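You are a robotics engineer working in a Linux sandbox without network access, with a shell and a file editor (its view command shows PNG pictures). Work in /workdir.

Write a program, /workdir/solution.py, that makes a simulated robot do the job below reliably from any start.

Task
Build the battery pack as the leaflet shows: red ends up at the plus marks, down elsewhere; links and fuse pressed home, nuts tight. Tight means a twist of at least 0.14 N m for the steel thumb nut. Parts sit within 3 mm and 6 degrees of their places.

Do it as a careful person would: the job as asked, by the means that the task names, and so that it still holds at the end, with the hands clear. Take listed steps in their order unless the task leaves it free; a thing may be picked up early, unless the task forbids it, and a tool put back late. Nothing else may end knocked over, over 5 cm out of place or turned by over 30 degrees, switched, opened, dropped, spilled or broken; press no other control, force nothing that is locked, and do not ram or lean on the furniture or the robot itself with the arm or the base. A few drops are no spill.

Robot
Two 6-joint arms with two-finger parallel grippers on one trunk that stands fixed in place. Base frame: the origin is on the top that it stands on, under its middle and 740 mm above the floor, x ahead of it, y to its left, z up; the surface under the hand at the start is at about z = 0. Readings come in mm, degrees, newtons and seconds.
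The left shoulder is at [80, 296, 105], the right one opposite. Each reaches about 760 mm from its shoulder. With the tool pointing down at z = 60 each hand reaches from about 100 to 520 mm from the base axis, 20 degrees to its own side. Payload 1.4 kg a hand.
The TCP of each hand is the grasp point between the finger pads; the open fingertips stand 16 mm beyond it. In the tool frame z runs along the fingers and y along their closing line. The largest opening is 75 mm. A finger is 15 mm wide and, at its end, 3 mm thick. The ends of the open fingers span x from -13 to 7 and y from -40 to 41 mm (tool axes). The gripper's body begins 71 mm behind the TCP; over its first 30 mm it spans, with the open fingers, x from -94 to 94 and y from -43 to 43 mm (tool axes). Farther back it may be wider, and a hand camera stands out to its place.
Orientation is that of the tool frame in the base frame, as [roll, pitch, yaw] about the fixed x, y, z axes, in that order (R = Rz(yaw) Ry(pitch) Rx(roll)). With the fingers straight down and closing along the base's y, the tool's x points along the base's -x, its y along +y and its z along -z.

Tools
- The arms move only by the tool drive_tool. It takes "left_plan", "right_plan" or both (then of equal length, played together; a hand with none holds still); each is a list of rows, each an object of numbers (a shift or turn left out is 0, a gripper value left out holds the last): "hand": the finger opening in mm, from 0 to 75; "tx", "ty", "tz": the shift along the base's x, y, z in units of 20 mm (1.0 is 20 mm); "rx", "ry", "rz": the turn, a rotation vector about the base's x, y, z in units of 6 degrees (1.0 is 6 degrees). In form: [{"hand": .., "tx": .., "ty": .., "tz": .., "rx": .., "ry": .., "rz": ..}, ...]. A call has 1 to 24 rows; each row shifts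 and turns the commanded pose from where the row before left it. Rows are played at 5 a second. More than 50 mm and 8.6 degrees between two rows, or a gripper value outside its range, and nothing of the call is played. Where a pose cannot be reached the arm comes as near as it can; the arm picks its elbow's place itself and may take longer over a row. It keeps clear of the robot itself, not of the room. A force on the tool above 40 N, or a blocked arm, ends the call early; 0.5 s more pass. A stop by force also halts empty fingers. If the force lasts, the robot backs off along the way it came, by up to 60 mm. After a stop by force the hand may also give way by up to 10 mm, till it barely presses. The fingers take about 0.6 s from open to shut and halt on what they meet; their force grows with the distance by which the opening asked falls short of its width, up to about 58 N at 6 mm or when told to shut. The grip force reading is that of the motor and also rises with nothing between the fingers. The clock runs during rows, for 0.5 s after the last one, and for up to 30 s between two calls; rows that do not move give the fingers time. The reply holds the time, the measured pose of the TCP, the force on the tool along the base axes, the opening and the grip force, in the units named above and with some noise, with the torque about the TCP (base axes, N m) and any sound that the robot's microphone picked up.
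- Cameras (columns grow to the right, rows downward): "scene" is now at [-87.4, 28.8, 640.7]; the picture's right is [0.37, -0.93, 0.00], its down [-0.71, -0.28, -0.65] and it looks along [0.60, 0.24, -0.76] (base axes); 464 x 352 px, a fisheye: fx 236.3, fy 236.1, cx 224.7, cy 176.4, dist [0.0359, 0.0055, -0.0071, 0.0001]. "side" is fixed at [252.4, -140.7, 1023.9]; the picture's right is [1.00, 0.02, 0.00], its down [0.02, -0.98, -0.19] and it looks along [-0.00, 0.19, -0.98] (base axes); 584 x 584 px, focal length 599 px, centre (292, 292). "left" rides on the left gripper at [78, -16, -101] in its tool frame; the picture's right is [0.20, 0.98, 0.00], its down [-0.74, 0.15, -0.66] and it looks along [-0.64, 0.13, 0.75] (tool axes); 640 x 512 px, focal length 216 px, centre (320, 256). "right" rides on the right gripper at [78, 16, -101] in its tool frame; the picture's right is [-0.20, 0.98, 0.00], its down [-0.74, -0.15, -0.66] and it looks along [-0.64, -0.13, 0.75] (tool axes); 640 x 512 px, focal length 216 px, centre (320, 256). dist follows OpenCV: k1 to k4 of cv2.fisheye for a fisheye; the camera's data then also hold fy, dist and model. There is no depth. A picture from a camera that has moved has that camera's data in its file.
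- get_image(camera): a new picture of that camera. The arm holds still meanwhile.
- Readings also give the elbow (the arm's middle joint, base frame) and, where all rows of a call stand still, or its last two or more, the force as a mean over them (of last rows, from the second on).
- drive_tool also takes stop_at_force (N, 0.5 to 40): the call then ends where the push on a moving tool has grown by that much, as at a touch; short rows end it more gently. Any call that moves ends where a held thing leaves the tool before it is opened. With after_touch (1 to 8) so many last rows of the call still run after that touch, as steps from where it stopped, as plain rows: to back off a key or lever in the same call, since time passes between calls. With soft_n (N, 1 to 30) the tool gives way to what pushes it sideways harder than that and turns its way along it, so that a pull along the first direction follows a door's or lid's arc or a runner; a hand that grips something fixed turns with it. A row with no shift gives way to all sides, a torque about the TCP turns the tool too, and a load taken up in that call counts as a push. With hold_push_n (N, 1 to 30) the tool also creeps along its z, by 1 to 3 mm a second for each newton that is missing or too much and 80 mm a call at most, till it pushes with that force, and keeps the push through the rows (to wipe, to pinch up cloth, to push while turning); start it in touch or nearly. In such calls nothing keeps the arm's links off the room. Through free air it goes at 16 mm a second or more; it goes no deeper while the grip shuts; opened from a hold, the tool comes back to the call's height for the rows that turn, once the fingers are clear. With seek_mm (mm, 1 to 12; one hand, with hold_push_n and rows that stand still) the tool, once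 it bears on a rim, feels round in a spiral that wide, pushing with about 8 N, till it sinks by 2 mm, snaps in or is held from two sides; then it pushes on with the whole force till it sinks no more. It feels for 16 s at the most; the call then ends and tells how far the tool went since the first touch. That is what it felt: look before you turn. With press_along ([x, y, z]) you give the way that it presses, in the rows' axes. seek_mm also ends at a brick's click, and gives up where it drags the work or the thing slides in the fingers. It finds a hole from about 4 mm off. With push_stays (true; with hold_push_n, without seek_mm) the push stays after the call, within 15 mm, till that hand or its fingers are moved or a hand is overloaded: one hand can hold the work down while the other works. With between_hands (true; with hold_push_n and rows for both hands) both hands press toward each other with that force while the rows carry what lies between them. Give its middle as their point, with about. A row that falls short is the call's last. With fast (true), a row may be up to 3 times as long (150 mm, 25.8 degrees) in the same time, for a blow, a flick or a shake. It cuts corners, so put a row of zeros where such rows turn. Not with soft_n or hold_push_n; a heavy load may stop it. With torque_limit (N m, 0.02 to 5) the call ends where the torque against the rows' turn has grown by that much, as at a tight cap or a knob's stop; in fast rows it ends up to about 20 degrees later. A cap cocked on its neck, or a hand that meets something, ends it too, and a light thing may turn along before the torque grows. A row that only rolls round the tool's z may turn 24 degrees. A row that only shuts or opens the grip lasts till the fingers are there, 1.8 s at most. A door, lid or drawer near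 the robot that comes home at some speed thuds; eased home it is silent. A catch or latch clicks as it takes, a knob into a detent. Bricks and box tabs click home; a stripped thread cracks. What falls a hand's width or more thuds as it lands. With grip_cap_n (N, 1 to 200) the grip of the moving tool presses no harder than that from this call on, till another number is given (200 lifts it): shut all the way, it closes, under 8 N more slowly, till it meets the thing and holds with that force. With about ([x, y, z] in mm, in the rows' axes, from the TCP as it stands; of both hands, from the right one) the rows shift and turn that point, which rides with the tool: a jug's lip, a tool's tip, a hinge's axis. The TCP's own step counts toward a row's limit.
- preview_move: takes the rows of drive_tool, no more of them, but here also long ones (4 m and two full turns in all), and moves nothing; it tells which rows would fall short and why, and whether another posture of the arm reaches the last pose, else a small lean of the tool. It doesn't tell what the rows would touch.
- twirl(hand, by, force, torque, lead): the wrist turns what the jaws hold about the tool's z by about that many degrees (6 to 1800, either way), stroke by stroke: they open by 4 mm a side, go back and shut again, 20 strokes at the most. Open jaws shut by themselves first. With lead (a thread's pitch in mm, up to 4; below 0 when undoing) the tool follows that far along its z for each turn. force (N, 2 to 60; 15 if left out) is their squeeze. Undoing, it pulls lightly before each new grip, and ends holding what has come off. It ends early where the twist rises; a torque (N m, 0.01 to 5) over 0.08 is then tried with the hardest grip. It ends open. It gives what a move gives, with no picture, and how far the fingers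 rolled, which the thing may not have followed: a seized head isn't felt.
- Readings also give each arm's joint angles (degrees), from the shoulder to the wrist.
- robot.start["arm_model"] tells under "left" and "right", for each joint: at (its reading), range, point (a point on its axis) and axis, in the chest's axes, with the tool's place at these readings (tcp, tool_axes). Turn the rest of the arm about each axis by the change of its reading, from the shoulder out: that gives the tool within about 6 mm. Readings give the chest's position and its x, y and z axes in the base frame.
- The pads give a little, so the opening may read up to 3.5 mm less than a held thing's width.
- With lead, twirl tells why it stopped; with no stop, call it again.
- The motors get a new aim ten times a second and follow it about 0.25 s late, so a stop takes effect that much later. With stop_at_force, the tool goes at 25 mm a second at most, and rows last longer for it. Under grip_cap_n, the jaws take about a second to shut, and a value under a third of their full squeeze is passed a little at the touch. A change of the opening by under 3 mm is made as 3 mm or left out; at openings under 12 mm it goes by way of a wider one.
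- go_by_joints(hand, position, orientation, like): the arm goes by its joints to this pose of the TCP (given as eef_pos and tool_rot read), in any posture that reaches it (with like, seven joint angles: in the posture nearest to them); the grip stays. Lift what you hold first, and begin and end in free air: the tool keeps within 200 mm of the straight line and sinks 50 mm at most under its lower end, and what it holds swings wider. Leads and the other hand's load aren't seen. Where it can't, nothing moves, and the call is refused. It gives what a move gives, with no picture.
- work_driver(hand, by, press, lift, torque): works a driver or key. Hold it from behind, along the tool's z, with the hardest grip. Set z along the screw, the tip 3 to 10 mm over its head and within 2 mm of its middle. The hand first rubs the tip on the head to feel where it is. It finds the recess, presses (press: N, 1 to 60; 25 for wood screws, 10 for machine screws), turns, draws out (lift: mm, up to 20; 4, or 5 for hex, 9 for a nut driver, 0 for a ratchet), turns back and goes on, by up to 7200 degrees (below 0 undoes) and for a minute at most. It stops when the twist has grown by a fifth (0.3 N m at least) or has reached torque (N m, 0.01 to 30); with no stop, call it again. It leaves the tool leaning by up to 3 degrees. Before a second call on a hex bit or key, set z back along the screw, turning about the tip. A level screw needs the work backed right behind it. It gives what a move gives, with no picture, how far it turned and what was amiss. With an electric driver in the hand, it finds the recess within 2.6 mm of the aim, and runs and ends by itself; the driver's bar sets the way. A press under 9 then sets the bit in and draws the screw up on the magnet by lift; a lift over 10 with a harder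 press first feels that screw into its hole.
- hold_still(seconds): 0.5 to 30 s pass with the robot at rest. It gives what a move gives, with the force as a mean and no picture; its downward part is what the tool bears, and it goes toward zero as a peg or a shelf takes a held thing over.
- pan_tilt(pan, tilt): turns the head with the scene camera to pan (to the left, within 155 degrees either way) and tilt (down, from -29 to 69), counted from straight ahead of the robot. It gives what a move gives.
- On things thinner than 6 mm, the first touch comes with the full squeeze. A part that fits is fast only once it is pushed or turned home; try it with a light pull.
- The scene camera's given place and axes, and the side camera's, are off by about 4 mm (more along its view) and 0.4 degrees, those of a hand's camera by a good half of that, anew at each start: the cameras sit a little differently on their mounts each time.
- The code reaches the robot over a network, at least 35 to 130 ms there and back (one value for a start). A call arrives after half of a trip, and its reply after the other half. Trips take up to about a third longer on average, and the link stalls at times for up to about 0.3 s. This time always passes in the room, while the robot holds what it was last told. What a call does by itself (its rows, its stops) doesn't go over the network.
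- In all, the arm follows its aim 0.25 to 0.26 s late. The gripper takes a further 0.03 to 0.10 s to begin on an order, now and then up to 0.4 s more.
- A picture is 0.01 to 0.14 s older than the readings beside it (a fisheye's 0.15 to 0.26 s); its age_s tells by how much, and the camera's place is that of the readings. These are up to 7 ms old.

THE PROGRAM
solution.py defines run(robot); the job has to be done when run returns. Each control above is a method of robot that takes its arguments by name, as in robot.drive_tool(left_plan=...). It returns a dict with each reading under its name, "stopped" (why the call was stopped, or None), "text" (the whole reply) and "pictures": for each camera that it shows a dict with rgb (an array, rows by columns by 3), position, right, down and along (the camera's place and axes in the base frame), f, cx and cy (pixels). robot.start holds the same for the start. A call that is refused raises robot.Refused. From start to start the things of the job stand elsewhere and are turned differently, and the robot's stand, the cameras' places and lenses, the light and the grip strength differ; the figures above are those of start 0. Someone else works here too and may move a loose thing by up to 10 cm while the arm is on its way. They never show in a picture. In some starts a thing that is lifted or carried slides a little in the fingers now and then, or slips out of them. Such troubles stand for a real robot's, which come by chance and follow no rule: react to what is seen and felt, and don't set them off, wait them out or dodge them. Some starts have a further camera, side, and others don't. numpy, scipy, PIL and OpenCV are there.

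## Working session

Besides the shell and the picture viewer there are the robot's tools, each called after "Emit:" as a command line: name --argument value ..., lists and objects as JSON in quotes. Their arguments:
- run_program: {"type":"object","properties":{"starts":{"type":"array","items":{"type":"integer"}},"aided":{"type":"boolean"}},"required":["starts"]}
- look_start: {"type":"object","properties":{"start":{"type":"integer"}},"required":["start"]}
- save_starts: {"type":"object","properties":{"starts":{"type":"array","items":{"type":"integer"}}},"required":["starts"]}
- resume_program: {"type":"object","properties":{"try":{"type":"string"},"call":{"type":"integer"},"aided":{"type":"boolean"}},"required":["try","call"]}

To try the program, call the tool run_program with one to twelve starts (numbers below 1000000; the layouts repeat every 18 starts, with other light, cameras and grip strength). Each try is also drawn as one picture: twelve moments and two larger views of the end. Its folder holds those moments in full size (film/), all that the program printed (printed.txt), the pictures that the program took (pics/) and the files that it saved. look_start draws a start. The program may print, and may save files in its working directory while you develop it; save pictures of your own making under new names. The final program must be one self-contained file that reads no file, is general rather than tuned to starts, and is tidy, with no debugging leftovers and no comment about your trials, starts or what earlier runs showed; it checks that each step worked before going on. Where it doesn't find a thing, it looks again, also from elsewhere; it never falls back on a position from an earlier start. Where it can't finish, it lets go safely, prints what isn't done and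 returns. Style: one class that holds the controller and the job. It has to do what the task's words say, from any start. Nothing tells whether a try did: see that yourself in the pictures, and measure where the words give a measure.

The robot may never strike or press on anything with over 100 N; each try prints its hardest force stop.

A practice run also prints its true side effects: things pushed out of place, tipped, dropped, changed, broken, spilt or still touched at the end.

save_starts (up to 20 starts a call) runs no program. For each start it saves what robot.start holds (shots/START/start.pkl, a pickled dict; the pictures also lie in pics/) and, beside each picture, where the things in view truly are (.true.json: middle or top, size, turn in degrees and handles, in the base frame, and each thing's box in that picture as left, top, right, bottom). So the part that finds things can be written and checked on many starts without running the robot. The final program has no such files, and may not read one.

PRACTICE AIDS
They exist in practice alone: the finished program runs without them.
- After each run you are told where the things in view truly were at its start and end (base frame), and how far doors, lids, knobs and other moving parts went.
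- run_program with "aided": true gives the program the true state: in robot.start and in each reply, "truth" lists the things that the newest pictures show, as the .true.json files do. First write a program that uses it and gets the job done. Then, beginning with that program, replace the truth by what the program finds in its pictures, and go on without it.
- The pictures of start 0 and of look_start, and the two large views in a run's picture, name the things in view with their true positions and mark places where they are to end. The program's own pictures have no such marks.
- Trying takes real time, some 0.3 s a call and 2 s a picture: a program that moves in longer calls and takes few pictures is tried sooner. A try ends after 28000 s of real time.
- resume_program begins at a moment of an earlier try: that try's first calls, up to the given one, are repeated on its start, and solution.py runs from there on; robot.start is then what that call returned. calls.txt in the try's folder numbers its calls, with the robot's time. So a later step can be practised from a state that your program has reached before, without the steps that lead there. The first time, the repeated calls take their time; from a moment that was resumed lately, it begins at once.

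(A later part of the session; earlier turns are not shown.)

```bash
cd /workdir && cat src/a_geom.py src/b_model.py src/b2_things.py
```

```text
"""Builds the battery pack of the leaflet with two arms and their hand cameras.

Lengths are in mm and angles in degrees; a pose is a 4 x 4 matrix. The "world" frame has
its origin on the table under the middle of the pack's base, with y along the pack.
"""
import contextlib
import functools
import heapq
import itertools
from types import SimpleNamespace

import cv2
import numpy as np
from scipy.spatial.transform import Rotation

HANDS = ("left", "right")
OTHER = {"left": "right", "right": "left"}
UP = np.array([0.0, 0.0, 1.0])


# ---------------------------------------------------------------- poses

def turn(vector):
    """Rotation matrix of a rotation vector in degrees."""
    return cv2.Rodrigues(np.radians(np.asarray(vector, float)))[0]


def angles(rotation):
    """Rotation vector, in degrees, of a rotation matrix."""
    return Rotation.from_matrix(rotation).as_rotvec(degrees=True)


def pose(at=(0, 0, 0), rotation=np.eye(3)):
    result = np.eye(4)
    result[:3, :3], result[:3, 3] = rotation, at
    return result


def spin(x=0.0, y=0.0, z=0.0):
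    return pose(rotation=turn([x, y, z]))


def shift(x=0.0, y=0.0, z=0.0):
    return pose((x, y, z))


inverse = np.linalg.inv


def apply(frame, points):
    """Points carried by a pose, or by each of a stack of poses."""
    offset = frame[:3, 3] if frame.ndim == 2 else frame[:, None, :3, 3]
    return np.asarray(points, float) @ np.swapaxes(frame[..., :3, :3], -1, -2) + offset


def unit(vectors):
    vectors = np.asarray(vectors, float)
    return vectors / np.maximum(np.linalg.norm(vectors, axis=-1, keepdims=True), 1e-9)


def axes(z, x):
    """Rotation with this z axis and an x axis as near to x as can be."""
    z = unit(z)
    x = unit(np.asarray(x, float) - z * np.dot(x, z))
    return np.column_stack([x, np.cross(z, x), z])


def twist(frame):
    """Shift and rotation vector of a pose, as six numbers."""
    return np.concatenate([frame[..., :3, 3], angles(frame[..., :3, :3])], -1)


def untwist(six):
    """The pose of a twist, or of each of a stack of twists."""
    return pose(six[:3], turn(six[3:])) if np.ndim(six) == 1 else np.array([untwist(row) for row in six])


def apart(first, second):
    """Distance and angle between two poses."""
    step = twist(inverse(first) @ second)
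    return np.linalg.norm(step[:3]), np.linalg.norm(step[3:])


def between(first, second, share):
    rotation = turn(share * angles(second[:3, :3] @ first[:3, :3].T)) @ first[:3, :3]
    return pose(first[:3, 3] + share * (second[:3, 3] - first[:3, 3]), rotation)


def moved(frame, step):
    """The pose shifted by a step given in the outer frame."""
    return pose(step) @ frame


def carry_cover(cover, frame):
    """The covariance of a twist, restated for a frame that rides at this pose."""
    back, lever = frame[:3, :3].T, np.radians(np.cross(np.eye(3), frame[:3, 3])).T
    slopes = np.block([[back, back @ lever], [0 * back, back]])
    return slopes @ cover @ slopes.T


def doubt(*spreads):
    """Covariance from standard deviations: one for the shifts and one for the turns, or all six."""
    return np.diag(np.square(np.repeat(spreads, 6 // len(spreads)), dtype=float))


def least_by(keys, values, count):
    """For each key below count, the least of its values."""
    least = np.full(count, np.inf)
    np.minimum.at(least, keys, values)
    return least


def cheapest(start, onward, patience):
    """Best-first search that tests a step only when its turn has come.

    onward(state) yields (cost, least cost still to come, key, test); the test returns the next
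    state or None. A state with the key None is a goal. The result is (cost, states) or None.
    """
    heap, reached, order = [(0.0, 0, 0.0, "start", lambda: start, [])], set(), itertools.count(1)
    while heap and patience > 0:
        _, _, spent, key, test, trail = heapq.heappop(heap)
        if key in reached:
            continue
        patience -= 1
        state = test()
        if state is None:
            continue
        if key is None:
            return spent, trail[1:] + [state]
        reached.add(key)
        for cost, rest, step_key, step_test in onward(state):
            heapq.heappush(heap, (spent + cost + rest, next(order), spent + cost, step_key, step_test, trail + [state]))
    return None


# ---------------------------------------------------------------- arm kinematics

UPPER_ARM, FOREARM, FOREARM_BEND, WRIST = 264.0, 252.2, 13.76, 73.9
WRIST_TO_TCP = np.array([43.6, 0.0, 167.0])
ARM_FOOT = {"left": np.array([60.0, 300.0, 105.0]), "right": np.array([60.0, -300.0, 105.0])}
MIRROR = {"left": -1, "right": 1}
JOINT_LOW = np.array([-110.0, -85, 8, -87, 14, -116])
JOINT_HIGH = np.array([110.0, 112, 168, 87, 166, 116])
JOINT_MIDDLE = np.array([20.0, 30, 80, 50, 90, 0])
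PARKED = np.array([-22.0, -32, 116, 66, 90, 0])


def about(axis, degrees):
    """Rotation matrices about one coordinate axis, for an array of angles."""
    c, s = np.cos(np.radians(degrees)), np.sin(np.radians(degrees))
    result = np.zeros(np.shape(degrees) + (3, 3))
    i, j = (axis + 1) % 3, (axis + 2) % 3
    result[..., axis, axis] = 1
    result[..., i, i], result[..., j, j], result[..., j, i], result[..., i, j] = c, c, s, -s
    return result


def chain(hand, q):
    """Tool pose, joint centres and joint axes for joint angles q (..., 6)."""
    q, side = np.asarray(q, float), MIRROR[hand]
    swing = about(2, side * q[..., 0])
    shoulder = ARM_FOOT[hand] + 20 * swing[..., 0]
    elbow = shoulder + UPPER_ARM * (swing @ about(1, q[..., 1]))[..., 2]
    fore = swing @ about(1, q[..., 1] + q[..., 2] - FOREARM_BEND)
    knuckle = elbow + FOREARM * fore[..., 2]
    pitched = swing @ about(1, q[..., 1] + q[..., 2] + q[..., 3])
    wrist = knuckle + WRIST * pitched[..., 2]
    rotation = pitched @ about(0, side * (q[..., 4] - 90)) @ about(2, side * q[..., 5])
    tool = np.zeros(q.shape[:-1] + (4, 4))
    tool[..., :3, :3], tool[..., :3, 3], tool[..., 3, 3] = rotation, wrist + rotation @ WRIST_TO_TCP, 1
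    centres = np.stack([0 * wrist + ARM_FOOT[hand], shoulder, elbow, knuckle, wrist, wrist], -2)
    lines = np.stack([side * swing[..., 2], swing[..., 1], swing[..., 1], swing[..., 1],
                      side * pitched[..., 0], side * rotation[..., 2]], -2)
    return tool, centres, lines


def joints_for(hand, tool):
    """Joint angles (..., 6) for tool poses, elbow up; NaN where the arm is too short."""
    side, rotation = MIRROR[hand], tool[..., :3, :3]
    wrist = tool[..., :3, 3] - rotation @ WRIST_TO_TCP - ARM_FOOT[hand]
    swing = np.degrees(np.arctan2(wrist[..., 1], wrist[..., 0]))
    local = about(2, -swing) @ rotation
    lean = -np.degrees(np.arcsin(np.clip(local[..., 1, 2], -1, 1)))
    pitch = np.degrees(np.arctan2(local[..., 0, 2], local[..., 2, 2])) % 360
    rest = about(0, -lean) @ about(1, -pitch) @ local
    roll = np.degrees(np.arctan2(rest[..., 1, 0], rest[..., 0, 0]))
    out = np.hypot(wrist[..., 0], wrist[..., 1]) - 20 - WRIST * np.sin(np.radians(pitch))
    rise = wrist[..., 2] - WRIST * np.cos(np.radians(pitch))
    cosine = (out ** 2 + rise ** 2 - UPPER_ARM ** 2 - FOREARM ** 2) / (2 * UPPER_ARM * FOREARM)
    bend = np.arccos(np.where(np.abs(cosine) <= 1, cosine, np.nan))
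    lift = np.degrees(np.arctan2(out, rise)
                      - np.arctan2(FOREARM * np.sin(bend), UPPER_ARM + FOREARM * np.cos(bend)))
    elbow = np.degrees(bend) + FOREARM_BEND
    return np.stack([side * swing, lift, elbow, pitch - lift - elbow, 90 + side * lean, side * roll], -1)


def joint_room(q):
    """Degrees that are left to the nearest joint limit, or till the hand meets its own upper arm."""
    room = np.array(np.nan_to_num(np.minimum(q - JOINT_LOW, JOINT_HIGH - q).min(-1), nan=-99.0))
    folded = (room > -9) & (q[..., 2] > 100)
    tool, centres, _ = chain("right", q[folded])
    shoulder, upper = centres[:, 1:2], centres[:, 2:3] - centres[:, 1:2]
    corners = apply(tool, [(90, 16, -112), (-80, 20, -72), (-80, -20, -72), (0, 0, -15)]) - shoulder
    share = np.clip((corners * upper).sum(2, keepdims=True) / UPPER_ARM ** 2, 0, 1)
    room[folded] = np.minimum(room[folded], (np.linalg.norm(corners - share * upper, axis=2).min(1) - 78) / 3)
    return room


# How the true arm departs from its readings. Each joint has an offset, a scale error and a sag
# under the hand's weight; the foot is shifted and tilted; the tool sits a little askew.
FLAW_SPREAD = np.array([3.0] * 6 + [0.7] * 6 + [0.3, 0.3, 0.3, 0.5, 0.5, 0.3]
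                       + [7, 7, 5, 1.3, 1.3, 0.3] + [1.5, 1.5, 1.5, 0.3, 0.3, 0.3])


def flaw_terms(hand, q):
    """What the offset, the scale error and the sag of each joint are multiplied by."""
    tool, centres, lines = chain(hand, q)
    weight = (tool @ [-35.0, 0, -100, 1])[..., None, :3]
    return np.stack([1 + 0 * q, (q - JOINT_MIDDLE) / 57, np.cross(lines, weight - centres)[..., 2] / 100], -2)


def joint_flaws(hand, q, flaws):
    return (flaw_terms(hand, q) * flaws[:18].reshape(3, 6)).sum(-2)


def foot_flaw(hand, flaws):
    return pose(ARM_FOOT[hand]) @ untwist(flaws[18:24]) @ pose(-ARM_FOOT[hand])


def flawed_chain(hand, q, flaws):
    """Like chain, but where the arm truly is when it reads q."""
    tool, centres, lines = chain(hand, q + joint_flaws(hand, q, flaws))
    foot = foot_flaw(hand, flaws)
    return foot @ tool @ untwist(flaws[24:]), apply(foot, centres), lines @ foot[:3, :3].T


def flaw_slopes(hand, q, flaws):
    """True tool poses for postures (n, 6), and their twists per unit of each flaw."""
    tool, centres, lines = flawed_chain(hand, q, flaws)
    at, rotation, every = tool[:, None, :3, 3], tool[:, :3, :3], np.tile(np.eye(3), (len(q), 1, 1))

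    def swung(ways, pivots):
        return np.concatenate([np.radians(np.cross(ways, at - pivots)) @ rotation, ways @ rotation], -1)

    joints = (flaw_terms(hand, q)[..., None] * swung(lines, centres)[:, None]).reshape(len(q), 18, 6)
    slopes = [joints, np.concatenate([rotation, 0 * rotation], -1), swung(every, ARM_FOOT[hand]),
              np.tile(np.eye(6), (len(q), 1, 1))]
    return tool, np.concatenate(slopes, 1).transpose(0, 2, 1)


def fit_flaws(hand, sightings, flaws):
    """The flaws that best explain sightings (posture, true tool pose, weight), and their covariance."""
    q, seen, weights = (np.array(column) for column in zip(*sightings))
    for _ in range(3):
        tool, slopes = flaw_slopes(hand, q, flaws)
        miss = twist(inverse(tool) @ seen)
        trust = weights / (1 + np.einsum("ni,nij,nj->n", miss, weights, miss) / 60)[:, None, None] ** 0.5
        weighted = (trust @ slopes).reshape(-1, len(flaws)).T
        known = np.diag(FLAW_SPREAD ** -2) + weighted @ slopes.reshape(-1, len(flaws))
        flaws = flaws + np.linalg.solve(known, weighted @ miss.ravel() - flaws / FLAW_SPREAD ** 2)
    return flaws, inverse(known)


# ---------------------------------------------------------------- shapes of things

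PAINT = {"mat": (62, 95, 128), "plate": (125, 128, 126), "black": (24, 23, 22), "pit": (10, 9, 9),
         "shade": (52, 54, 50), "white": (222, 218, 204), "mark": (205, 200, 200), "rail": (180, 174, 165),
         "red": (185, 38, 30), "cell": (45, 128, 168), "orange": (205, 98, 24), "green": (10, 90, 42),
         "yellow": (195, 165, 20), "fuse": (22, 88, 195), "steel": (170, 166, 155), "fins": (85, 82, 84),
         "hand": (30, 29, 28), "paper": (205, 198, 185)}
PALETTE = np.array(list(PAINT.values()), float)
CODE = {name: k for k, name in enumerate(PAINT)}


def box(x, y, z, paint, corner=0.0, edges=True):
    """A block; each of x, y, z is a range, or one number for a range about zero."""
    spans = np.array([(-s, s) if np.isscalar(s) else s for s in (x, y, z)], float)
    return SimpleNamespace(low=spans[:, 0], high=spans[:, 1], round=False, paint=paint,
                           corner=corner, edges=edges)


def rod(x, y, radius, z, paint, edges=True):
    solid = box((x - radius, x + radius), (y - radius, y + radius), z, paint, edges=edges)
    solid.round = True
    return solid


def spot(x, y, radius, z, paint):
    """A round mark or hole on a top face."""
    return rod(x, y, radius, (z, z + 0.02), paint)


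def patch(x, y, z, paint):
    """A square mark or slot on a top face."""
    return box(x, y, (z, z + 0.02), paint)


def outline(solid, step):
    """Points on the edges of a solid and the edges' directions there."""
    low, high = solid.low, solid.high
    flat = high[2] - low[2] < 0.1
    points, along = [], []
    if solid.round:
        radius = (high[0] - low[0]) / 2
        a = np.linspace(0, 2 * np.pi, max(12, int(2 * np.pi * radius / step)), endpoint=False)
        for z in (high[2],) if flat else (low[2], high[2]):
            points.append(np.c_[low[0] + radius * (1 + np.cos(a)), low[1] + radius * (1 + np.sin(a)), 0 * a + z])
            along.append(np.c_[-np.sin(a), np.cos(a), 0 * a])
        return np.vstack(points), np.vstack(along)
    for axis in range(2 if flat or solid.corner > 1 else 3):
        trim = solid.corner + 0.8
        length = high[axis] - low[axis] - 2 * trim
        if length < 0:
            continue
        count = int(length / max(step, length / 45)) + 1
        i, j = (axis + 1) % 3, (axis + 2) % 3
        for u, v in itertools.product((low[i], high[i]), (low[j], high[j])):
            line = np.zeros((count, 3))
            line[:, axis], line[:, i], line[:, j] = low[axis] + trim + length * (np.arange(count) + 0.5) / count, u, v
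            if not flat or line[0, 2] == high[2]:
                points.append(line)
                along.append(np.tile(np.eye(3)[axis], (count, 1)))
    return np.vstack(points + [np.zeros((0, 3))]), np.vstack(along + [np.zeros((0, 3))])


def shape(solids, step=2.0):
    """Solids packed into arrays, with the points of their edges."""
    low, high = np.array([s.low for s in solids]), np.array([s.high for s in solids])
    drawn = [(k, *outline(s, step)) for k, s in enumerate(solids) if s.edges]
    drawn.append((0, np.zeros((0, 3)), np.zeros((0, 3))))
    return SimpleNamespace(
        solids=solids, low=low, high=high, step=step, round=np.array([s.round for s in solids]),
        paint=np.array([CODE[s.paint] for s in solids]), bulky=high[:, 2] - low[:, 2] > 0.1,
        least=low.min(0), most=high.max(0), owner=np.concatenate([np.full(len(p), k) for k, p, _ in drawn]),
        points=np.vstack([p for _, p, _ in drawn]), along=np.vstack([a for _, _, a in drawn]))


def distance_to(form, points):
    """Signed distance from points, in the shape's frame, to the shape."""
    low, high, is_round = form.low[form.bulky], form.high[form.bulky], form.round[form.bulky]
    offset = np.abs(points[:, None] - (low + high) / 2)
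    gap = offset - (high - low) / 2
    if is_round.any():
        gap[:, is_round, 0] = np.hypot(offset[:, is_round, 0], offset[:, is_round, 1]) - (high - low)[is_round, 0] / 2
        gap[:, is_round, 1] = -1e3
    outside = np.maximum(gap, 0)
    return (np.sqrt(np.einsum("ijk,ijk->ij", outside, outside)) + np.minimum(gap.max(2), 0)).min(1)


def trace(bodies, origin, rays):
    """First hit of each ray among (shape, pose) bodies: its range, paint and body."""
    reach, paint, which = np.full(len(rays), 1e5), np.zeros(len(rays), int), np.full(len(rays), -1)
    for number, (form, frame) in enumerate(bodies):
        start = (origin - frame[:3, 3]) @ frame[:3, :3]
        way = rays @ frame[:3, :3] + 1e-12
        a, b = (form.least - start) / way, (form.most - start) / way
        enter, leave = np.minimum(a, b).max(1), np.maximum(a, b).min(1)
        near = np.flatnonzero((enter <= leave) & (leave > 0) & (enter < reach))
        if not len(near):
            continue
        way = way[near]
        spans = []
        for axis in range(3):
            a = (form.low[:, axis] - start[axis]) / way[:, axis, None]
            b = (form.high[:, axis] - start[axis]) / way[:, axis, None]
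            spans.append((np.minimum(a, b), np.maximum(a, b)))
        enter, leave = np.maximum(spans[0][0], spans[1][0]), np.minimum(spans[0][1], spans[1][1])
        if form.round.any():
            low, high = form.low[form.round, :2], form.high[form.round, :2]
            centre, flat = (low + high) / 2 - start[:2], (way[:, :2] ** 2).sum(1)[:, None]
            middle = way[:, :2] @ centre.T / flat
            half = middle ** 2 - ((centre ** 2).sum(1) - (high - low)[:, 0] ** 2 / 4) / flat
            half = np.where(half > 0, np.sqrt(np.abs(half)), -1.0)
            enter[:, form.round], leave[:, form.round] = middle - half, middle + half
        enter, leave = np.maximum(enter, spans[2][0]), np.minimum(leave, spans[2][1])
        enter[(enter > leave) | (enter < 1)] = 1e6
        first = enter.argmin(1)
        hit = enter[np.arange(len(near)), first]
        closer = hit < reach[near]
        near = near[closer]
        reach[near], paint[near], which[near] = hit[closer], form.paint[first[closer]], number
    return reach, paint, which


def clearance(centres, radii, bodies, far=16.0):
    """Least gap between each set of balls (sets, balls, 3) and the bodies; far at the most."""
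    gaps = np.full(len(centres), far)
    low, high = centres - (radii[:, None] + far), centres + (radii[:, None] + far)
    set_low, set_high = low.min(1), high.max(1)
    for form, frame in bodies:
        middle = apply(frame, (form.least + form.most) / 2)
        half = np.abs(frame[:3, :3]) @ (form.most - form.least) / 2
        sets = np.flatnonzero(((set_low < middle + half) & (set_high > middle - half)).all(1) & (gaps > -20))
        if len(sets):
            row, ball = np.nonzero(((low[sets] < middle + half) & (high[sets] > middle - half)).all(2))
            local = (centres[sets[row], ball] - frame[:3, 3]) @ frame[:3, :3]
            np.minimum.at(gaps, sets[row], distance_to(form, local) - radii[ball])
    return gaps


def ball_gaps(centres, radii, others, other_radii):
    """Least gap between each set of balls (sets, balls, 3) and one other set."""
    gaps = np.empty(len(centres))
    for k, balls in enumerate(centres):
        squares = (balls ** 2).sum(1)[:, None] + (others ** 2).sum(1) - 2 * balls @ others.T
        gaps[k] = (np.sqrt(np.abs(squares)) - radii[:, None] - other_radii).min()
    return gaps



# ---------------------------------------------------------------- the workplace and the parts

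SEATS = [(x, y) for x in (18, -18) for y in (42, 14, -14, -42)]
ROWS, STUDS = (42, 14, -14, -42), (72, -72)
PLATE_TOP, BASE_TOP, SEAT_FLOOR, SHOULDER, STUD_TOP = 10.0, 27.0, 17.2, 74.0, 104.5
MARK_X, FUSE_Y = 34.5, -38.0
PLUS_LAYOUT = [(x > 0) == (y in (14, -42)) for x, y in SEATS]


def base_shape(plus):
    """The pack's base in its fixture, with a red or white mark beside each seat."""
    return shape(
        [box(42, 85, (PLATE_TOP, BASE_TOP), "black", 5)] + [spot(x, y, 9.4, BASE_TOP, "pit") for x, y in SEATS]
        + [spot(np.sign(x) * MARK_X, y, 5.4, BASE_TOP, "red" if red else "mark") for (x, y), red in zip(SEATS, plus)]
        + [box(sorted((s * 43.2, s * 50.6)), 50.6, (PLATE_TOP, 20), "rail", 1) for s in (-1, 1)]
        + [box(24.8, sorted((s * 86.1, s * 93.6)), (PLATE_TOP, 20), "rail", 1) for s in (-1, 1)], 3)


FIXTURE = [
    shape([box((-129.6, 109.4), 269.5, (6.9, 9.9), "plate", 6), box((-129, 109), 269, (0, 7), "shade", edges=False)], 5),
    shape([box((-102.1, 82.1), (162.8, 247.2), (PLATE_TOP, 22), "black", 4)], 4),
    shape([box((-93, -71), (y - 7, y + 7), (PLATE_TOP, 18), "black", 1) for y in (-130, -168, -206, -244)]
          + [box((-2, 10), (-245, -219), (PLATE_TOP, 18), "black", 1)], 2.5)]
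FITTINGS = [
    shape([solid for y in STUDS for solid in (rod(0, y, 5.2, (BASE_TOP, SHOULDER), "steel", False),
                                              rod(0, y, 2.5, (SHOULDER, STUD_TOP), "steel", False))]),
    shape([rod(x, y, 2, (PLATE_TOP, 16), "steel", False) for x in (24, -20) for y in (-136, -176)]),
    shape([box(x, (y - 2.8, y + 2.8), (PLATE_TOP, 17.9), "black", edges=False)
           for x in ((63.5, 96.5), (-116, -68)) for y in (-49.2, 49.2)])]
TABLE = shape([box((-400, 400), (-900, 595), (-30, 0), "mat", edges=False)])
ROOM = [shape([box((52, 420), (268, 600), (335, 520), "paper", edges=False)]),
        shape([box((390, 420), 900, (0, 900), "paper", edges=False)]),
        shape([box((-90, 60), (-565, -372), (0, 35), "yellow", edges=False)]),
        shape([box((-330, 400), (-900, -610), (0, 70), "green", edges=False)])]
LEAFLET = shape([box((0, 6), 215, (0, 320), "paper", edges=False)])
STAND = shape([rod(0, 0, 52, (0, 30), "hand", False), rod(0, 0, 34, (30, 700), "hand", False)]
              + [box((24, 96), (y - 105, y + 105), (0, 22), "hand", edges=False) for y in (-300, 300)]
              + [rod(60, y, 42, (22, 90), "hand", False) for y in (-300, 300)])

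SHAPES = {
    "cell": shape([rod(0, 0, 9, (0, 56), "cell"), rod(0, 0, 9, (56, 63.5), "red"),
                   rod(0, 0, 4, (63.5, 65), "steel", False)], 2),
    "holder": shape([box(29.9, 82, (0.2, 8), "white", 3)] + [spot(x, y, 9.5, 8, "shade") for x, y in SEATS]
                    + [spot(0, y, 2.9, 8, "shade") for y in STUDS]
                    + [patch(5.2, (y - 3.2, y + 3.2), 8, "shade") for y in ROWS], 2.5),
    "link": shape([box(23.6, 6.2, (0.3, 9.7), "orange", 0.5), box(4.8, 2.9, (-7.9, 0.4), "orange")], 1.5),
    "spacer": shape([rod(0, 0, 5.5, (0, 14), "black")], 1.2),
    "board": shape([box(20, 82, (0, 1.6), "green", 1), box(4, (FUSE_Y - 10, FUSE_Y + 10), (1.6, 9.6), "black"),
                    box((-1.5, 13.7), (41.6, 50.6), (1.6, 10.3), "yellow"),
                    box(12.6, 14.6, (1.6, 13.6), "fins", edges=False)], 2),
    "nut": shape([rod(0, 0, 9.4, (5, 14), "steel"), rod(0, 0, 6, (0, 5), "steel"), spot(0, 0, 2.3, 14, "black")], 1.2),
    "fuse": shape([box(9.2, 2.7, (0, 11.1), "fuse"), box(2.3, 2.15, (-7.2, 0), "fuse"),
                   box(8.2, 0.5, (-7, 0), "steel", edges=False)], 1)}
# How a kind goes into its place: from what height it comes straight down, at what height above its
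# place it meets the rim, the push that seats it, and how far the tool may lean meanwhile.
FITS = {kind: SimpleNamespace(rise=rise, entry=entry, push=push, lean=lean) for kind, rise, entry, push, lean in (
    ("cell", 72, 9.8, 18, 36), ("holder", 40, 30.5, 15, 36), ("link", 28, 7.5, 30, 26), ("spacer", 32, 22.5, 6, 46),
    ("board", 24, 8.5, 8, 36), ("nut", 24, 7, 4, 6), ("fuse", 24, 7.2, 30, 26))}
NEEDED = {"cell": 8, "holder": 1, "link": 4, "spacer": 2, "board": 1, "nut": 2, "fuse": 1}


# ---------------------------------------------------------------- the gripper

TIP, FINGER_FRONT, OPEN = 16.0, 7.0, 74.0


def finger_back(z):
    return np.interp(z, [-58, -50, -36, -18, -5, 8, 13, 16], [-94, -75, -52, -34, -22.5, -10.8, -7, -3])


def finger_thickness(z):
    return np.interp(z, [-55, -30, -12, 16], [22, 15, 7.6, 2.8])


@functools.lru_cache(maxsize=None)
def gripper_shape(width):
    """The gripper as a camera sees it, a little oversize."""
    solids = [box((-94, 8), 45, (-100, -64), "hand", edges=False), rod(-44, 0, 31, (-200, -100), "hand", False)]
    levels = [-64, -52, -40, -29, -19, -10, -3, 3, 8, 12, 16.5]
    for low, high in zip(levels, levels[1:]):
        for side in (-1, 1):
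            span = sorted((side * (width / 2 + 0.2), side * (width / 2 + finger_thickness(low) + 0.5)))
            solids.append(box((finger_back(low), FINGER_FRONT + 0.5), span, (low, high), "hand", edges=False))
    return shape(solids)


@functools.lru_cache(maxsize=None)
def gripper_balls(hand, width):
    """Balls that fill the gripper and its camera: centres in the tool frame, and radii."""
    balls, z = [], TIP - 1.6
    while z > -62:
        radius = finger_thickness(z) / 2
        back, front = finger_back(z) + 1.2 * radius, FINGER_FRONT - radius
        for x in np.linspace(back, front, int((front - back) / (1.7 * radius)) + 2):
            balls += [(x, side * (width / 2 + radius), z, radius + 0.04 * (TIP - 2 - z)) for side in (-1, 1)]
        z -= 1.6 * radius
    balls += [(x, y, -82, 23) for x in (-78, -54, -31, -8) for y in (-29, 0, 29)]
    balls += [(-44, 0, z, 36) for z in (-115, -145, -175)] + [(x, (x + 44) / 8 * MIRROR[hand], -120, 13) for x in (0, 20, 40, 60)]
    balls += [(-90, y, -57, 6.5) for y in np.linspace(-1, 1, 9) * max(42, width / 2 + 16)] + [(86, y * MIRROR[hand], -112, 20) for y in (5, 27)]
    balls = np.array(balls)
    return balls[:, :3], balls[:, 3]


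ARM_RADII = np.array([42.0] * 6 + [50] + [40] * 5 + [44, 40, 38, 42, 38, 40, 38])


def arm_balls(centres, lines):
    """Centres of balls along the links of an arm; see ARM_RADII. The forearm and the wrist are cranked."""
    shoulder, elbow, knuckle, wrist = (centres[..., k, None, :] for k in (1, 2, 3, 4))
    shares, hinge = np.arange(6)[:, None] / 6, lines[..., 2, None, :]
    crank, outward = np.cross(unit(knuckle - elbow), hinge), np.cross(unit(wrist - knuckle), hinge)
    forearm = elbow + shares * (knuckle - elbow) + np.array([0, 44, 38, 28, 18, 9])[:, None] * crank
    return np.concatenate([shoulder + shares * (elbow - shoulder), forearm, knuckle, (knuckle + wrist) / 2, wrist,
                           wrist + 56 * outward, wrist + 76 * outward, (knuckle + wrist) / 2 + 48 * outward,
                           knuckle + 22 * outward], -2)
```

```bash
cd /workdir && cat src/c_vision.py src/d_grips.py
```

```text
# ---------------------------------------------------------------- pictures

GAMMA = 2.2
VIVID = [CODE[name] for name in ("red", "cell", "orange", "green", "yellow", "fuse")]


def colour_table():
    """The paint that each colour stands for, in steps of 4; -1 where it stands for none."""
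    colours = np.stack(np.meshgrid(*[np.arange(2, 256, 4, dtype=np.float32) / 255] * 3, indexing="ij"), -1)
    hue, purity, value = cv2.cvtColor(colours.reshape(-1, 1, 3), cv2.COLOR_RGB2HSV).reshape(-1, 3).T

    def tint(low, high, least_purity, least_value):
        return ((hue - low) % 360 < high - low) & (purity > least_purity) & (value > least_value)

    rules = {"black": (value < 0.19) & (purity * value < 0.03 + 0.2 * value) | (value < 0.15) & (hue > 175), "red": tint(-15, 14, 0.35, 0.24),
             "orange": tint(14, 37, 0.42, 0.26), "yellow": tint(37, 70, 0.5, 0.25), "green": tint(110, 175, 0.4, 0.12),
             "fuse": tint(209, 240, 0.69, 0.4) | tint(214, 240, 0.45, 0.58) | tint(215, 245, 0.72, 0.12), "cell": tint(185, 203.5, 0.56, 0.24),
             "mat": tint(180, 240, 0.27, 0), "white": (purity < 0.27) & (value > 0.71), "plate": purity < 0.27}
    return np.select(list(rules.values()), [CODE[name] for name in rules], -1).astype(np.int8).reshape(64, 64, 64)


COLOUR_TABLE = colour_table()


def classify(colours):
    steps = np.clip(colours / 4, 0, 63).astype(int)
    return COLOUR_TABLE[steps[..., 0], steps[..., 1], steps[..., 2]]


def make_view(picture, frame):
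    """A picture with its camera; the frame has x to the right, y down and z along the view."""
    return SimpleNamespace(image=picture["rgb"].astype(np.float32), frame=frame, gain=np.ones(3),
                           f=picture["f"], centre=np.array([picture["cx"], picture["cy"]]) - 0.5,
                           bend=picture.get("dist") if picture.get("model") == "fisheye" else None, own=[])


def camera_frame(picture):
    return pose(picture["position"], axes(picture["along"], picture["right"]))


def fisheye_radius(view, angle):
    return angle * (1 + sum(k * angle ** (2 * i + 2) for i, k in enumerate(view.bend)))


def pixels(view, points):
    """Pixel places of world points; far outside the picture for what lies behind."""
    local = (points - view.frame[:3, 3]) @ view.frame[:3, :3]
    if view.bend is None:
        scale = 1 / np.maximum(local[..., 2], 1e-3)
    else:
        off = np.maximum(np.hypot(local[..., 0], local[..., 1]), 1e-6)
        scale = fisheye_radius(view, np.arctan2(off, local[..., 2])) / off
    return view.centre + view.f * local[..., :2] * scale[..., None]


def rays_of(view, places):
    flat = (np.asarray(places, float) - view.centre) / view.f
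    if view.bend is not None:
        radius = np.maximum(np.linalg.norm(flat, axis=-1, keepdims=True), 1e-6)
        angle = radius
        for _ in range(5):
            angle = angle * radius / fisheye_radius(view, angle)
        flat = flat * np.tan(np.minimum(angle, 1.5)) / radius
    return unit(np.concatenate([flat, np.ones_like(flat[..., :1])], -1)) @ view.frame[:3, :3].T


def on_level(view, places, height):
    """World points at this height that the pixels show."""
    rays, eye = rays_of(view, places), view.frame[:3, 3]
    return eye + rays * ((height - eye[2]) / np.minimum(rays[..., 2], -1e-3))[..., None]


def in_picture(view, places, border=3):
    size = np.array(view.image.shape[1::-1])
    return ((places > border) & (places < size - 1 - border)).all(-1)


def sample(image, places):
    places = np.clip(places, -10, 2000).astype(np.float32)
    rows = places.reshape(-1, places.shape[-2], 2)
    found = cv2.remap(image, rows[..., 0], rows[..., 1], cv2.INTER_LINEAR, borderMode=cv2.BORDER_REPLICATE)
    return found.reshape(places.shape[:-1] + image.shape[2:])


def body_edges(form, frame, eye):
    """Edge points of a body, with its rods' outlines as seen from the eye; their directions and paints."""
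    points, along, owner = [form.points], [form.along], [form.owner]
    local = apply(inverse(frame), eye)
    for k in np.flatnonzero(form.round & form.bulky):
        low, high = form.low[k], form.high[k]
        centre, radius = (low + high)[:2] / 2, (high[0] - low[0]) / 2
        away = local[:2] - centre
        if not form.solids[k].edges or np.hypot(*away) < 1.2 * radius or high[2] - low[2] < 3:
            continue
        z = np.linspace(low[2] + 1, high[2] - 1, int((high[2] - low[2]) / form.step) + 1)
        for side in (-1, 1):
            a = np.arctan2(away[1], away[0]) + side * np.arccos(radius / np.hypot(*away))
            points.append(np.c_[np.tile(centre + radius * np.array([np.cos(a), np.sin(a)]), (len(z), 1)), z])
            along.append(np.tile(UP, (len(z), 1)))
            owner.append(np.full(len(z), k))
    return apply(frame, np.vstack(points)), np.vstack(along) @ frame[:3, :3].T, form.paint[np.concatenate(owner)]


def seen_edges(view, bodies, others):
    """The edges of the bodies that the view should show, with the paints on both sides."""
    eye = view.frame[:3, 3]
    found = [body_edges(form, frame, eye) for form, frame in bodies]
    points, along, own = (np.concatenate(column) for column in zip(*found))
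    body = np.concatenate([np.full(len(f[0]), k) for k, f in enumerate(found)])
    at = pixels(view, points)
    run = pixels(view, points + 0.2 * along) - at
    length = np.linalg.norm(run, axis=1) * 5 * np.linalg.norm(points - eye, axis=1) / view.f
    keep = in_picture(view, at, 5) & (length > 0.15)
    points, at, run, body, own = (x[keep] for x in (points, at, run, body, own))
    normal = unit(run[:, ::-1] * (1, -1))
    everything = list(bodies) + list(others) + view.own
    steps = np.array([0.0, -1.0, 1.0, -2.5, 2.5])
    reach, paint, which = (x.reshape(5, -1) for x in trace(
        everything, eye, rays_of(view, at + steps[:, None, None] * normal).reshape(-1, 3)))
    depth = np.linalg.norm(points - eye, axis=1)
    hand = which >= len(bodies) + len(others)
    keep = (reach[0] > depth - 0.6) & (paint[1] != paint[2]) & ~(hand & (reach < depth + 3)).any(0)
    keep &= (reach[1:3] > depth - 12).all(0) & (which[1:3] == body).any(0)
    keep &= np.linalg.norm(PALETTE[paint[2]] - PALETTE[paint[1]], axis=1) > 30
    clean = (paint[1] == paint[3]) & (paint[2] == paint[4])
    facing = np.where((which[1] == body) & ((paint[1] == own) | (paint[2] != own) | (which[2] != body)), 1, -1)
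    return SimpleNamespace(points=points[keep], normal=normal[keep], before=paint[1][keep], after=paint[2][keep],
                           clean=clean[keep], facing=facing[keep])


def edge_strength(image, view, edges, at, gap):
    """How like the expected change of paint the picture is across these places: 0 to 1."""
    before, after = (sample(image, at + s * gap * edges.normal) / view.gain for s in (-1, 1))
    want = PALETTE[edges.after] - PALETTE[edges.before]
    change = after - before
    share = (change * want).sum(-1) / (want ** 2).sum(-1)
    agreement = share * np.linalg.norm(want, axis=-1) / (np.linalg.norm(change, axis=-1) + 4)
    return np.clip(2 * share, 0, 1) * np.clip(agreement, 0, 1) ** 2


def measure_edges(view, edges, at, span):
    """Offsets in pixels from these places to the edges in the picture, and their weights.

    A vivid paint is known by its hue, whatever lies beside it; steel mirrors its surroundings, so
    any contrast counts there; elsewhere the colour has to change as the two paints say.
    """
    steps = np.arange(-span - 1.5, span + 1.6, 0.5)
    line = at[:, None] + steps[:, None] * edges.normal[:, None]
    beside = 0.7 * edges.normal[:, None, ::-1] * (1, -1)
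    colours = (sample(view.image, line + beside) + sample(view.image, line - beside)) / (2 * view.gain)
    want = PALETTE[edges.after] - PALETTE[edges.before]
    size = np.linalg.norm(want, axis=1)[:, None]
    change = (colours[:, 4:] + colours[:, 3:-1] - colours[:, 1:-3] - colours[:, :-4]) / 2
    wide = colours[:, 6:] - colours[:, :-6]
    slope = np.einsum("nkc,nc->nk", change, want) / size ** 2
    likeness = np.clip(np.einsum("nkc,nc->nk", wide, want) / size / (np.linalg.norm(wide, axis=2) + 4), 0, 1) ** 2
    own = np.where(edges.facing > 0, edges.before, edges.after)
    vivid = np.isin(own, VIVID)
    shiny = (own == CODE["steel"]) & (edges.before + edges.after - own != CODE["black"])
    if vivid.any() or shiny.any():
        inside = (classify(colours) == own[:, None]).astype(float)
        drop = (inside[:, :-6] + inside[:, 1:-5] - inside[:, 6:] - inside[:, 5:-1]) * edges.facing[:, None]
        likeness[vivid], likeness[shiny] = np.clip(drop[vivid], 0.6 * likeness[vivid] ** 2, 1), 0.45
        slope[vivid | shiny] = np.linalg.norm(change[vivid | shiny], axis=2) / 110
    inner = slope[:, 1:-1]
    peak = (inner >= slope[:, :-2]) & (inner > slope[:, 2:])
    nearness = np.exp(-0.5 * (steps[3:-3] / (0.8 * span)) ** 2)
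    merit = peak * np.sqrt(np.clip(inner, 0, 0.8)) * likeness * nearness
    best, row = merit.argmax(1), np.arange(len(at))
    weight = (merit[row, best] > 0) * np.clip(4 * inner[row, best] - 0.3, 0, 1) * likeness[row, best]
    # The lens blurs light, not picture values: the edge itself is placed in linear light.
    window = colours[row[:, None], np.clip(best[:, None] + np.arange(-1, 8), 0, len(steps) - 1)]
    light = (np.maximum(window, 0) / 100) ** GAMMA
    rise = np.diff(np.einsum("nkc,nc->nk", light, light[:, -2] - light[:, 1]), axis=1)
    rise = np.maximum(rise - 0.3 * rise.max(1, keepdims=True), 0) + 1e-9
    offset = steps[3:-3][best] + rise @ np.arange(-1.75, 2, 0.5) / rise.sum(1)
    return offset, weight * np.clip(size[:, 0] / 90, 0.3, 1) * np.where(edges.clean, 1, 0.3)


def steady_gain(gain, earlier):
    """A picture's colour gain with the cast that its camera usually has."""
    cast = np.median([other / other[1] for other in earlier], axis=0)
    return cast * np.mean(gain / cast)


def balance(view, edges):
    """Sets the picture's colour gain from the plate beside its edges."""
    at = pixels(view, edges.points)
    found = [sample(view.image, at[side == CODE["plate"]] + 4 * s * edges.normal[side == CODE["plate"]])
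             for s, side in ((-1, edges.before), (1, edges.after)) if (side == CODE["plate"]).sum() > 15]
    if found:
        view.gain = np.maximum(np.percentile(np.vstack(found), 60, axis=0) / PAINT["plate"], 0.2)


def edge_slopes(view, edges, points, frame):
    """How far each edge moves across itself, in pixels, per mm and degree that the frame moves."""
    at = pixels(view, points)
    push = np.stack([((pixels(view, points + 0.1 * frame[:3, k]) - at) * edges.normal).sum(1) * 10
                     for k in range(3)], 1)
    return at, np.hstack([push, np.radians(np.cross(apply(inverse(frame), points), push))])


def align(views, bodies, others, frame, cover, spans):
    """Moves a frame that carries the bodies until their edges lie on those in the views.

    The covariance gives the doubt in the frame's six freedoms, in its own axes. The result holds
    the new frame, its covariance and the share of the expected edges that was found.
    """
    prior = inverse(cover)
    now, known, score, count = frame, prior, 0.0, 0
    for span in spans:
        carry = now @ inverse(frame)
        placed = [(form, carry @ place) for form, place in bodies]
        rows = []
        for view in views:
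            edges = seen_edges(view, placed, others)
            if len(edges.points):
                at, slopes = edge_slopes(view, edges, edges.points, now)
                rows.append((slopes, *measure_edges(view, edges, at, span), np.where(edges.clean, 1, 0.3)))
        if not rows:
            break
        slopes, offset, weight, due = (np.concatenate(column) for column in zip(*rows))
        drift, step = twist(inverse(frame) @ now), np.zeros(6)
        for scale in np.geomspace(0.7 * span, max(0.45, 0.15 * span), 6):
            left = offset - slopes @ step
            trust = weight / (1 + (left / scale) ** 2) ** 2 / (1.5 * scale) ** 2
            known = prior + (slopes.T * trust) @ slopes
            step = np.linalg.solve(known, slopes.T @ (trust * offset) - prior @ drift)
        now = now @ untwist(step)
        good = np.clip(4 * weight, 0, 1) * np.exp(-0.5 * ((offset - slopes @ step) / 0.8) ** 2)
        score, count = (good * due).sum() / due.sum(), due.sum()
    return SimpleNamespace(frame=now, cover=inverse(known), score=score, count=count)


def best_shift(view, bodies, others, frame, steps, blur):
    """The frame moved by the one of these twists that best lays the bodies' edges on the picture."""
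    edges = seen_edges(view, bodies, others)
    if len(edges.points) < 5:
        return frame
    few = np.linspace(0, len(edges.points) - 1, min(350, len(edges.points))).astype(int)
    edges = SimpleNamespace(**{name: value[few] for name, value in vars(edges).items()})
    local = apply(inverse(frame), edges.points)
    turns = Rotation.from_rotvec(steps[:, 3:], degrees=True).as_matrix()
    at = pixels(view, apply(frame, np.einsum("hij,nj->hni", turns, local) + steps[:, None, :3]))
    strength = edge_strength(cv2.GaussianBlur(view.image, (0, 0), 0.5 * blur), view, edges, at, blur)
    return frame @ untwist(steps[strength.mean(1).argmax()])


def grid(*ranges):
    """All twists with each freedom in (-limit, limit); a range is (limit, count) or 0."""
    return np.array(list(itertools.product(*[np.linspace(-r[0], r[0], r[1]) if r else [0.0] for r in ranges])))


def fixture_in(view, landmarks):
    """Searches a wide view, given in the base frame, for the fixture standing on the table."""
    frame, table = shift(320), [(TABLE, shift(320))]
    for steps, blur in ((grid((120, 21), (270, 46), 0, 0, 0, (8, 5)), 2.5), (grid((10, 7), (10, 7), 0, 0, 0, (3, 7)), 1.5)):
        frame = best_shift(view, [(form, frame) for form, _ in landmarks], table, frame, steps, blur)
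    bodies = [(form, frame) for form, _ in landmarks]
    balance(view, seen_edges(view, bodies, table))
    found = align([view], bodies, table, frame, doubt(8, 8, 6, 0.5, 0.5, 3), (3, 2, 2))
    found.frame = pose(found.frame[:3, 3] * (1, 1, 0), axes(UP, found.frame[:3, 0]))
    return found


def register(view, tool, mount, riders, landmarks, others, cover):
    """The pose of a hand's tool at which the landmarks lie where its camera's view shows them."""
    riders = [(form, inverse(tool) @ frame) for form, frame in riders]

    def put(frame):
        view.frame, view.own = frame @ mount, [(form, frame @ place) for form, place in riders]
        return frame

    def undo(frame, apparent):
        return put(frame @ inverse(apparent) @ frame)

    spread = np.sqrt(np.diag(cover))
    blur = spread[:3].max() + 4 * spread[3:].max()
    gain = view.gain
    for search in (True,) if blur > 6 else (False, True):
        now = put(tool)
        if search:
            now = undo(now, best_shift(view, landmarks, others, now, grid(0, 0, 0, (10, 17), (10, 17), (7.5, 7)), 4))
            now = undo(now, best_shift(view, landmarks, others, now, grid((8, 5), (8, 5), (10, 3), *[(2, 3)] * 3), 3))
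        balance(view, seen_edges(view, landmarks, others))
        found = align([view], landmarks, others, now, doubt(10, 4) if search else 3 * cover,
                      (8, 6, 4, 3, 2, 2) if search else (5, 3, 2) if blur > 2.5 else (3, 2))
        found.frame = undo(now, found.frame)
        miss = twist(inverse(tool) @ found.frame)
        found.sure = found.score > 0.5 and found.count > 50 and miss @ np.linalg.solve(cover, miss) < 120
        if found.sure:
            return found
        view.gain = gain
        if found.count < 120:
            break
    return SimpleNamespace(frame=put(tool), cover=cover, sure=False, score=found.score, count=found.count)


FINGER_LEVELS = [-25, -18, -12, -5, 2, 8, 13, 16]
FINGER_OUTER = ([6.2, 6.4, 6.1, 6.0, 6.0, 6.0, 6.3, 4.5], [12.6, 9.4, 7.5, 6.3, 5.1, 4.0, 2.9, 2.8])
FINGER_INNER = ([-38, -31, -27.8, -22.2, -15.8, -10.3, -6.4, -0.7], [0, 0, 0.8, 0.3, 0, 0, 0.1, 0.3])


def finger_edges(view, width):
    """The outline of both fingers in a view whose frame is the camera's pose in the tool frame."""
    points, along, outward = [], [], []
    for side in (-1, 1):
        for (x, y), out, last in [(FINGER_OUTER, 1, -24)] + [(FINGER_INNER, -1, -8)] * (width > 40):
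            z = np.arange(14.5, last, -1.2)
            line = np.c_[np.interp(z, FINGER_LEVELS, x), side * (width / 2 + np.interp(z, FINGER_LEVELS, y)), z]
            points, along = points + [line], along + [np.gradient(line, axis=0)]
            outward.append(np.tile((0, side * out, 0), (len(z), 1)))
        points.append(np.tile((FINGER_OUTER[0][-1], side * (width / 2 + 0.7), TIP), (4, 1)))
        along, outward = along + [np.tile((0, 1, 0), (4, 1))], outward + [np.tile(UP, (4, 1))]
    points, along, outward = np.vstack(points), np.vstack(along), np.vstack(outward)
    at = pixels(view, points)
    normal = unit((pixels(view, points + 0.2 * along) - at)[:, ::-1] * (1, -1))
    normal *= np.sign(((pixels(view, points + 0.3 * outward) - at) * normal).sum(1))[:, None]
    every = np.ones(len(at), int)
    return SimpleNamespace(points=points, normal=normal, before=CODE["hand"] * every, after=CODE["plate"] * every,
                           clean=every > 0, facing=every)


def fit_mount(views, mount):
    """The camera's pose in the tool frame at which the fingers lie where its views show them."""
    for span in (9, 7, 5, 4, 3, 2, 2):
        known, pull = np.eye(3), np.zeros(3)
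        for view in views:
            view = SimpleNamespace(**{**vars(view), "frame": mount})
            edges = finger_edges(view, view.width)
            at, slopes = edge_slopes(view, edges, edges.points, np.eye(4))
            offset, weight = measure_edges(view, edges, at, span)
            weighted = slopes[:, :3].T * weight / (1 + (offset / (0.4 * span)) ** 2) ** 2
            known, pull = known + weighted @ slopes[:, :3], pull + weighted @ offset
        mount = moved(mount, -np.linalg.solve(known, pull))
    return mount


# ---------------------------------------------------------------- ways to hold parts and to put them down

# Each hold: the axis along which the fingers close, the middle and half size of the zone that they
# pinch, and how much it is disliked.
HOLDS = {"cell": [((0, 1, 0), (0, 0, z), (3, 9, 9.5), cost) for z, cost in ((10, 0), (32, 0.2), (53, 0))],
         "holder": [((1, 0, 0), (0, 0, 4), (30, 8, 4), 0)],
         "link": [((1, 0, 0), (0, 0, 5), (23.8, 6, 4.7), 0), ((0, 1, 0), (0, 0, 5), (6, 6.4, 4.7), 0)]
         + [((0, 0, side), (17, 0, 5), (6, 6, 5), 0.6) for side in (-1, 1)],
         "spacer": [((0, 1, 0), (0, 0, 9), (2.5, 5.5, 5), 0)],
         "board": [((1, 0, 0), (0, 0, 8), (12.6, 8, 5), 0), ((0, 1, 0), (0, 0, 8), (8, 14.6, 5), 1)],
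         "nut": [((0, 1, 0), (0, 0, 9.5), (3, 9.5, 4.5), 0)],
         "fuse": [((1, 0, 0), (0, 0, 6), (9.3, 2.7, 5), 0), ((0, 1, 0), (0, 0, 7.5), (6, 2.7, 3.6), 0),
                  ((1, 0, 0), (0, 0, -1), (9.3, 2.7, 5), 0.5)]
         + [((0, 0, side), (0, 0, 2), (5, 2.2, 9.2), 1) for side in (-1, 1)]}
GRIP_ANGLES = [angle for angle in range(0, 360, 5) if angle % 10 == 0 or 30 < angle % 90 < 60]
LOWEST_TIP = {"board": 4.0, "spacer": 3.5, "nut": 4.0, "link": 2.5, "fuse": 4.0}
# How a kind may be put down, and by how many degrees it may still lean when it is let go.
RELAY_RESTS = {"cell": [(SIDEWAYS, 0), (UPRIGHT, 0)], "link": [(SIDEWAYS, 20)], "fuse": [(SIDEWAYS, 0)],
               "nut": [(UPRIGHT, 20), (SIDEWAYS, 20)], "spacer": [(UPRIGHT, 20)]}
PASSED, LATCHED = ("cell", "link", "fuse"), ("link", "fuse")
PAD = np.array([(x, 0, z) for z in np.arange(-9.5, TIP) for x in np.arange(5.5, finger_back(z), -1)])
PAD_MIDDLE = np.array([0.0, 0.0, 6.0])
PICK_GAP, RELEASE_GAP, HOVER, RELAY_COST, PASSING_COST = 9.0, 6.0, 32.0, 3.5, 2.0


@functools.lru_cache(maxsize=None)
def symmetries(kind):
    turns = [spin(z=angle) for angle in range(0, 360, 15 if SHAPES[kind].round.all() else 180 + 180 * (kind == "board"))]
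    return np.array(turns + [shift(z=14) @ UPSIDE_DOWN @ each for each in turns if kind == "spacer"])


@functools.lru_cache(maxsize=None)
def grips(kind):
    """The ways to grip a kind: the tool's pose in the part's frame, the width and a cost."""
    form, found = SHAPES[kind], []
    balls, radii = gripper_balls("left", 0)
    tips = balls[:, 2] > -25
    for (closing, middle, half, cost), angle in itertools.product(HOLDS[kind], GRIP_ANGLES):
        across = np.abs(closing) < 1
        for side in (1, -1) if kind == "board" else (1,):
            way = turn(np.multiply(closing, angle)) @ (-UP if across[2] else np.eye(3)[1])
            rotation = axes(way, np.cross(np.multiply(closing, side), way))
            at = middle - rotation @ PAD_MIDDLE
            for down in np.vstack([np.eye(3)[across], -np.eye(3)[across]]):
                floor = -LOWEST_TIP.get(kind, 1.3) if down[2] < 0 else (form.points @ down).max() - 1.3
                if down @ way > 0.45:
                    at = at - down * max(0, ((at + balls[tips] @ rotation.T) @ down + radii[tips]).max() - floor)
            tool, width = pose(at, rotation), 2 * abs(np.dot(closing, half))
            share = (np.abs(apply(tool, PAD) - middle) <= half).all(1).sum() / np.prod(2 * np.array(half)[across])
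            jaws, sizes = gripper_balls("left", round(width + RELEASE_GAP))
            if share > 0.3 and clearance(apply(tool, jaws)[None], sizes, [(form, np.eye(4))])[0] > 0:
                found.append(SimpleNamespace(tool=tool, width=width, cost=cost + 0.5 / share, middle=np.array(middle, float)))
    return found


def holds(width, grip):
    """Whether shut fingers that read this opening have a part between them in this grip."""
    return max(1.5, grip.width - 4.5) < width < grip.width + 2


def approach_gaps(tools, width, other_width):
    """Clearance of a gripper that comes to these poses along its fingers from a shut one at the origin."""
    gaps, other = np.full(len(tools), 6.0), [(gripper_shape(round(other_width)), np.eye(4))]
    for opening, back in ((PICK_GAP, 0), (0, 0), (PICK_GAP, 12), (PICK_GAP, 30)):
        centres, radii = gripper_balls("left", round(width + opening))
        live = gaps > 0
        gaps[live] = np.minimum(gaps[live], clearance(apply(tools[live], centres - back * UP), radii + 4 * (radii > 12), other, 6.0))
    return gaps


def passing_costs(giving, takings, taking_width):
    """What it costs to pass a part from one grip to tools at these poses in its frame; infinite where they collide."""
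    tools, gaps = inverse(giving.tool) @ takings, np.zeros(len(takings))
    facing = tools[:, 2, 2] < 0.5
    gaps[facing] = approach_gaps(tools[facing], taking_width, giving.width)
    gaps[gaps > 0] = np.minimum(gaps[gaps > 0], approach_gaps(inverse(tools[gaps > 0]), giving.width, taking_width))
    return np.where(gaps > 0.5, PASSING_COST + 3 / (np.abs(gaps) + 0.5), np.inf)


@functools.lru_cache(maxsize=None)
def costs_to_pass(kind, number):
    """What it costs at least, from each grip of a kind, to pass the part to the grip of this number."""
    taking, turns = grips(kind)[number], symmetries(kind)
    takings = turns[::len(turns) // 8 or 1] @ taking.tool
    return np.array([passing_costs(giving, takings, taking.width).min() for giving in grips(kind)])


def squared_up(kind, frame):
    """A round part's pose, rolled about its own axis so that its x axis is level."""
    if not SHAPES[kind].round.all():
        return frame
    return pose(frame[:3, 3], axes(frame[:3, 2], np.cross(UP, frame[:3, 2]) if abs(frame[2, 2]) < 0.99 else (1, 0, 0)))


def lower_end(form, frame):
    """The middle of the side of a shape that faces down at this pose, in the shape's frame."""
    return middle_of(form) - frame[2, :3] * (form.most - form.least) / 2


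@functools.lru_cache(maxsize=None)
def relay_poses(kind):
    """Poses in which a part may be put down in order to grip it anew.

    A part that is let go leaning falls into the pose that "falls" names.
    """
    form, plate, frames, falls = SHAPES[kind], FIXTURE[0], [], []
    fixed = [(other, np.eye(4)) for other in [base_shape(PLUS_LAYOUT)] + FIXTURE[1:] + FITTINGS]
    spots = grid((165, 12), (330, 23), 0) - (75, 0, 0)
    for rest, lean in RELAY_RESTS.get(kind, [(UPRIGHT, 0)]):
        for heading in range(0, 360, 20):
            flat, leaning = (spin(z=heading) @ spin(x=angle) @ rest @ pose(-middle_of(form)) for angle in (0, lean))
            flat, leaning = (moved(frame, (0, 0, -apply(frame, form.points)[:, 2].min())) for frame in (flat, leaning))
            if heading == 0 or not (form.round.all() and rest is UPRIGHT):
                points = spots[:, None] + apply(flat, form.points[::len(form.points) // 40])
                off = (np.abs(points - middle_of(plate)) - (plate.most - plate.least) / 2)[..., :2].max(2)
                lifts = np.where(off.max(1) < -10, PLATE_TOP, 0)[:, None] * UP
                free = clearance(points + lifts[:, None], np.zeros(points.shape[1]), fixed) > 12
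                places = (spots + lifts)[free & ((off.max(1) < -10) | (off.min(1) > 14))]
                indices = list(range(len(frames), len(frames) + len(places)))
                frames, falls = frames + [moved(flat, at) for at in places], falls + indices
            if lean:
                frames, falls = frames + [moved(leaning, at) for at in places], falls + indices
    return SimpleNamespace(frames=np.array(frames), falls=np.array(falls))


def floor_gap(tools):
    """How far the corners of the gripper's body and its camera stay above the plate and the mat."""
    gaps = []
    for *centre, radius in ((-90, -42, -57, 6.5), (-90, 42, -57, 6.5), (86, -27, -112, 23), (86, 27, -112, 23)):
        points = (tools @ [*centre, 1])[:, :3]
        gaps.append(np.minimum(points[:, 2], distance_to(FIXTURE[0], points)) - radius)
    return np.min(gaps, axis=0)
```

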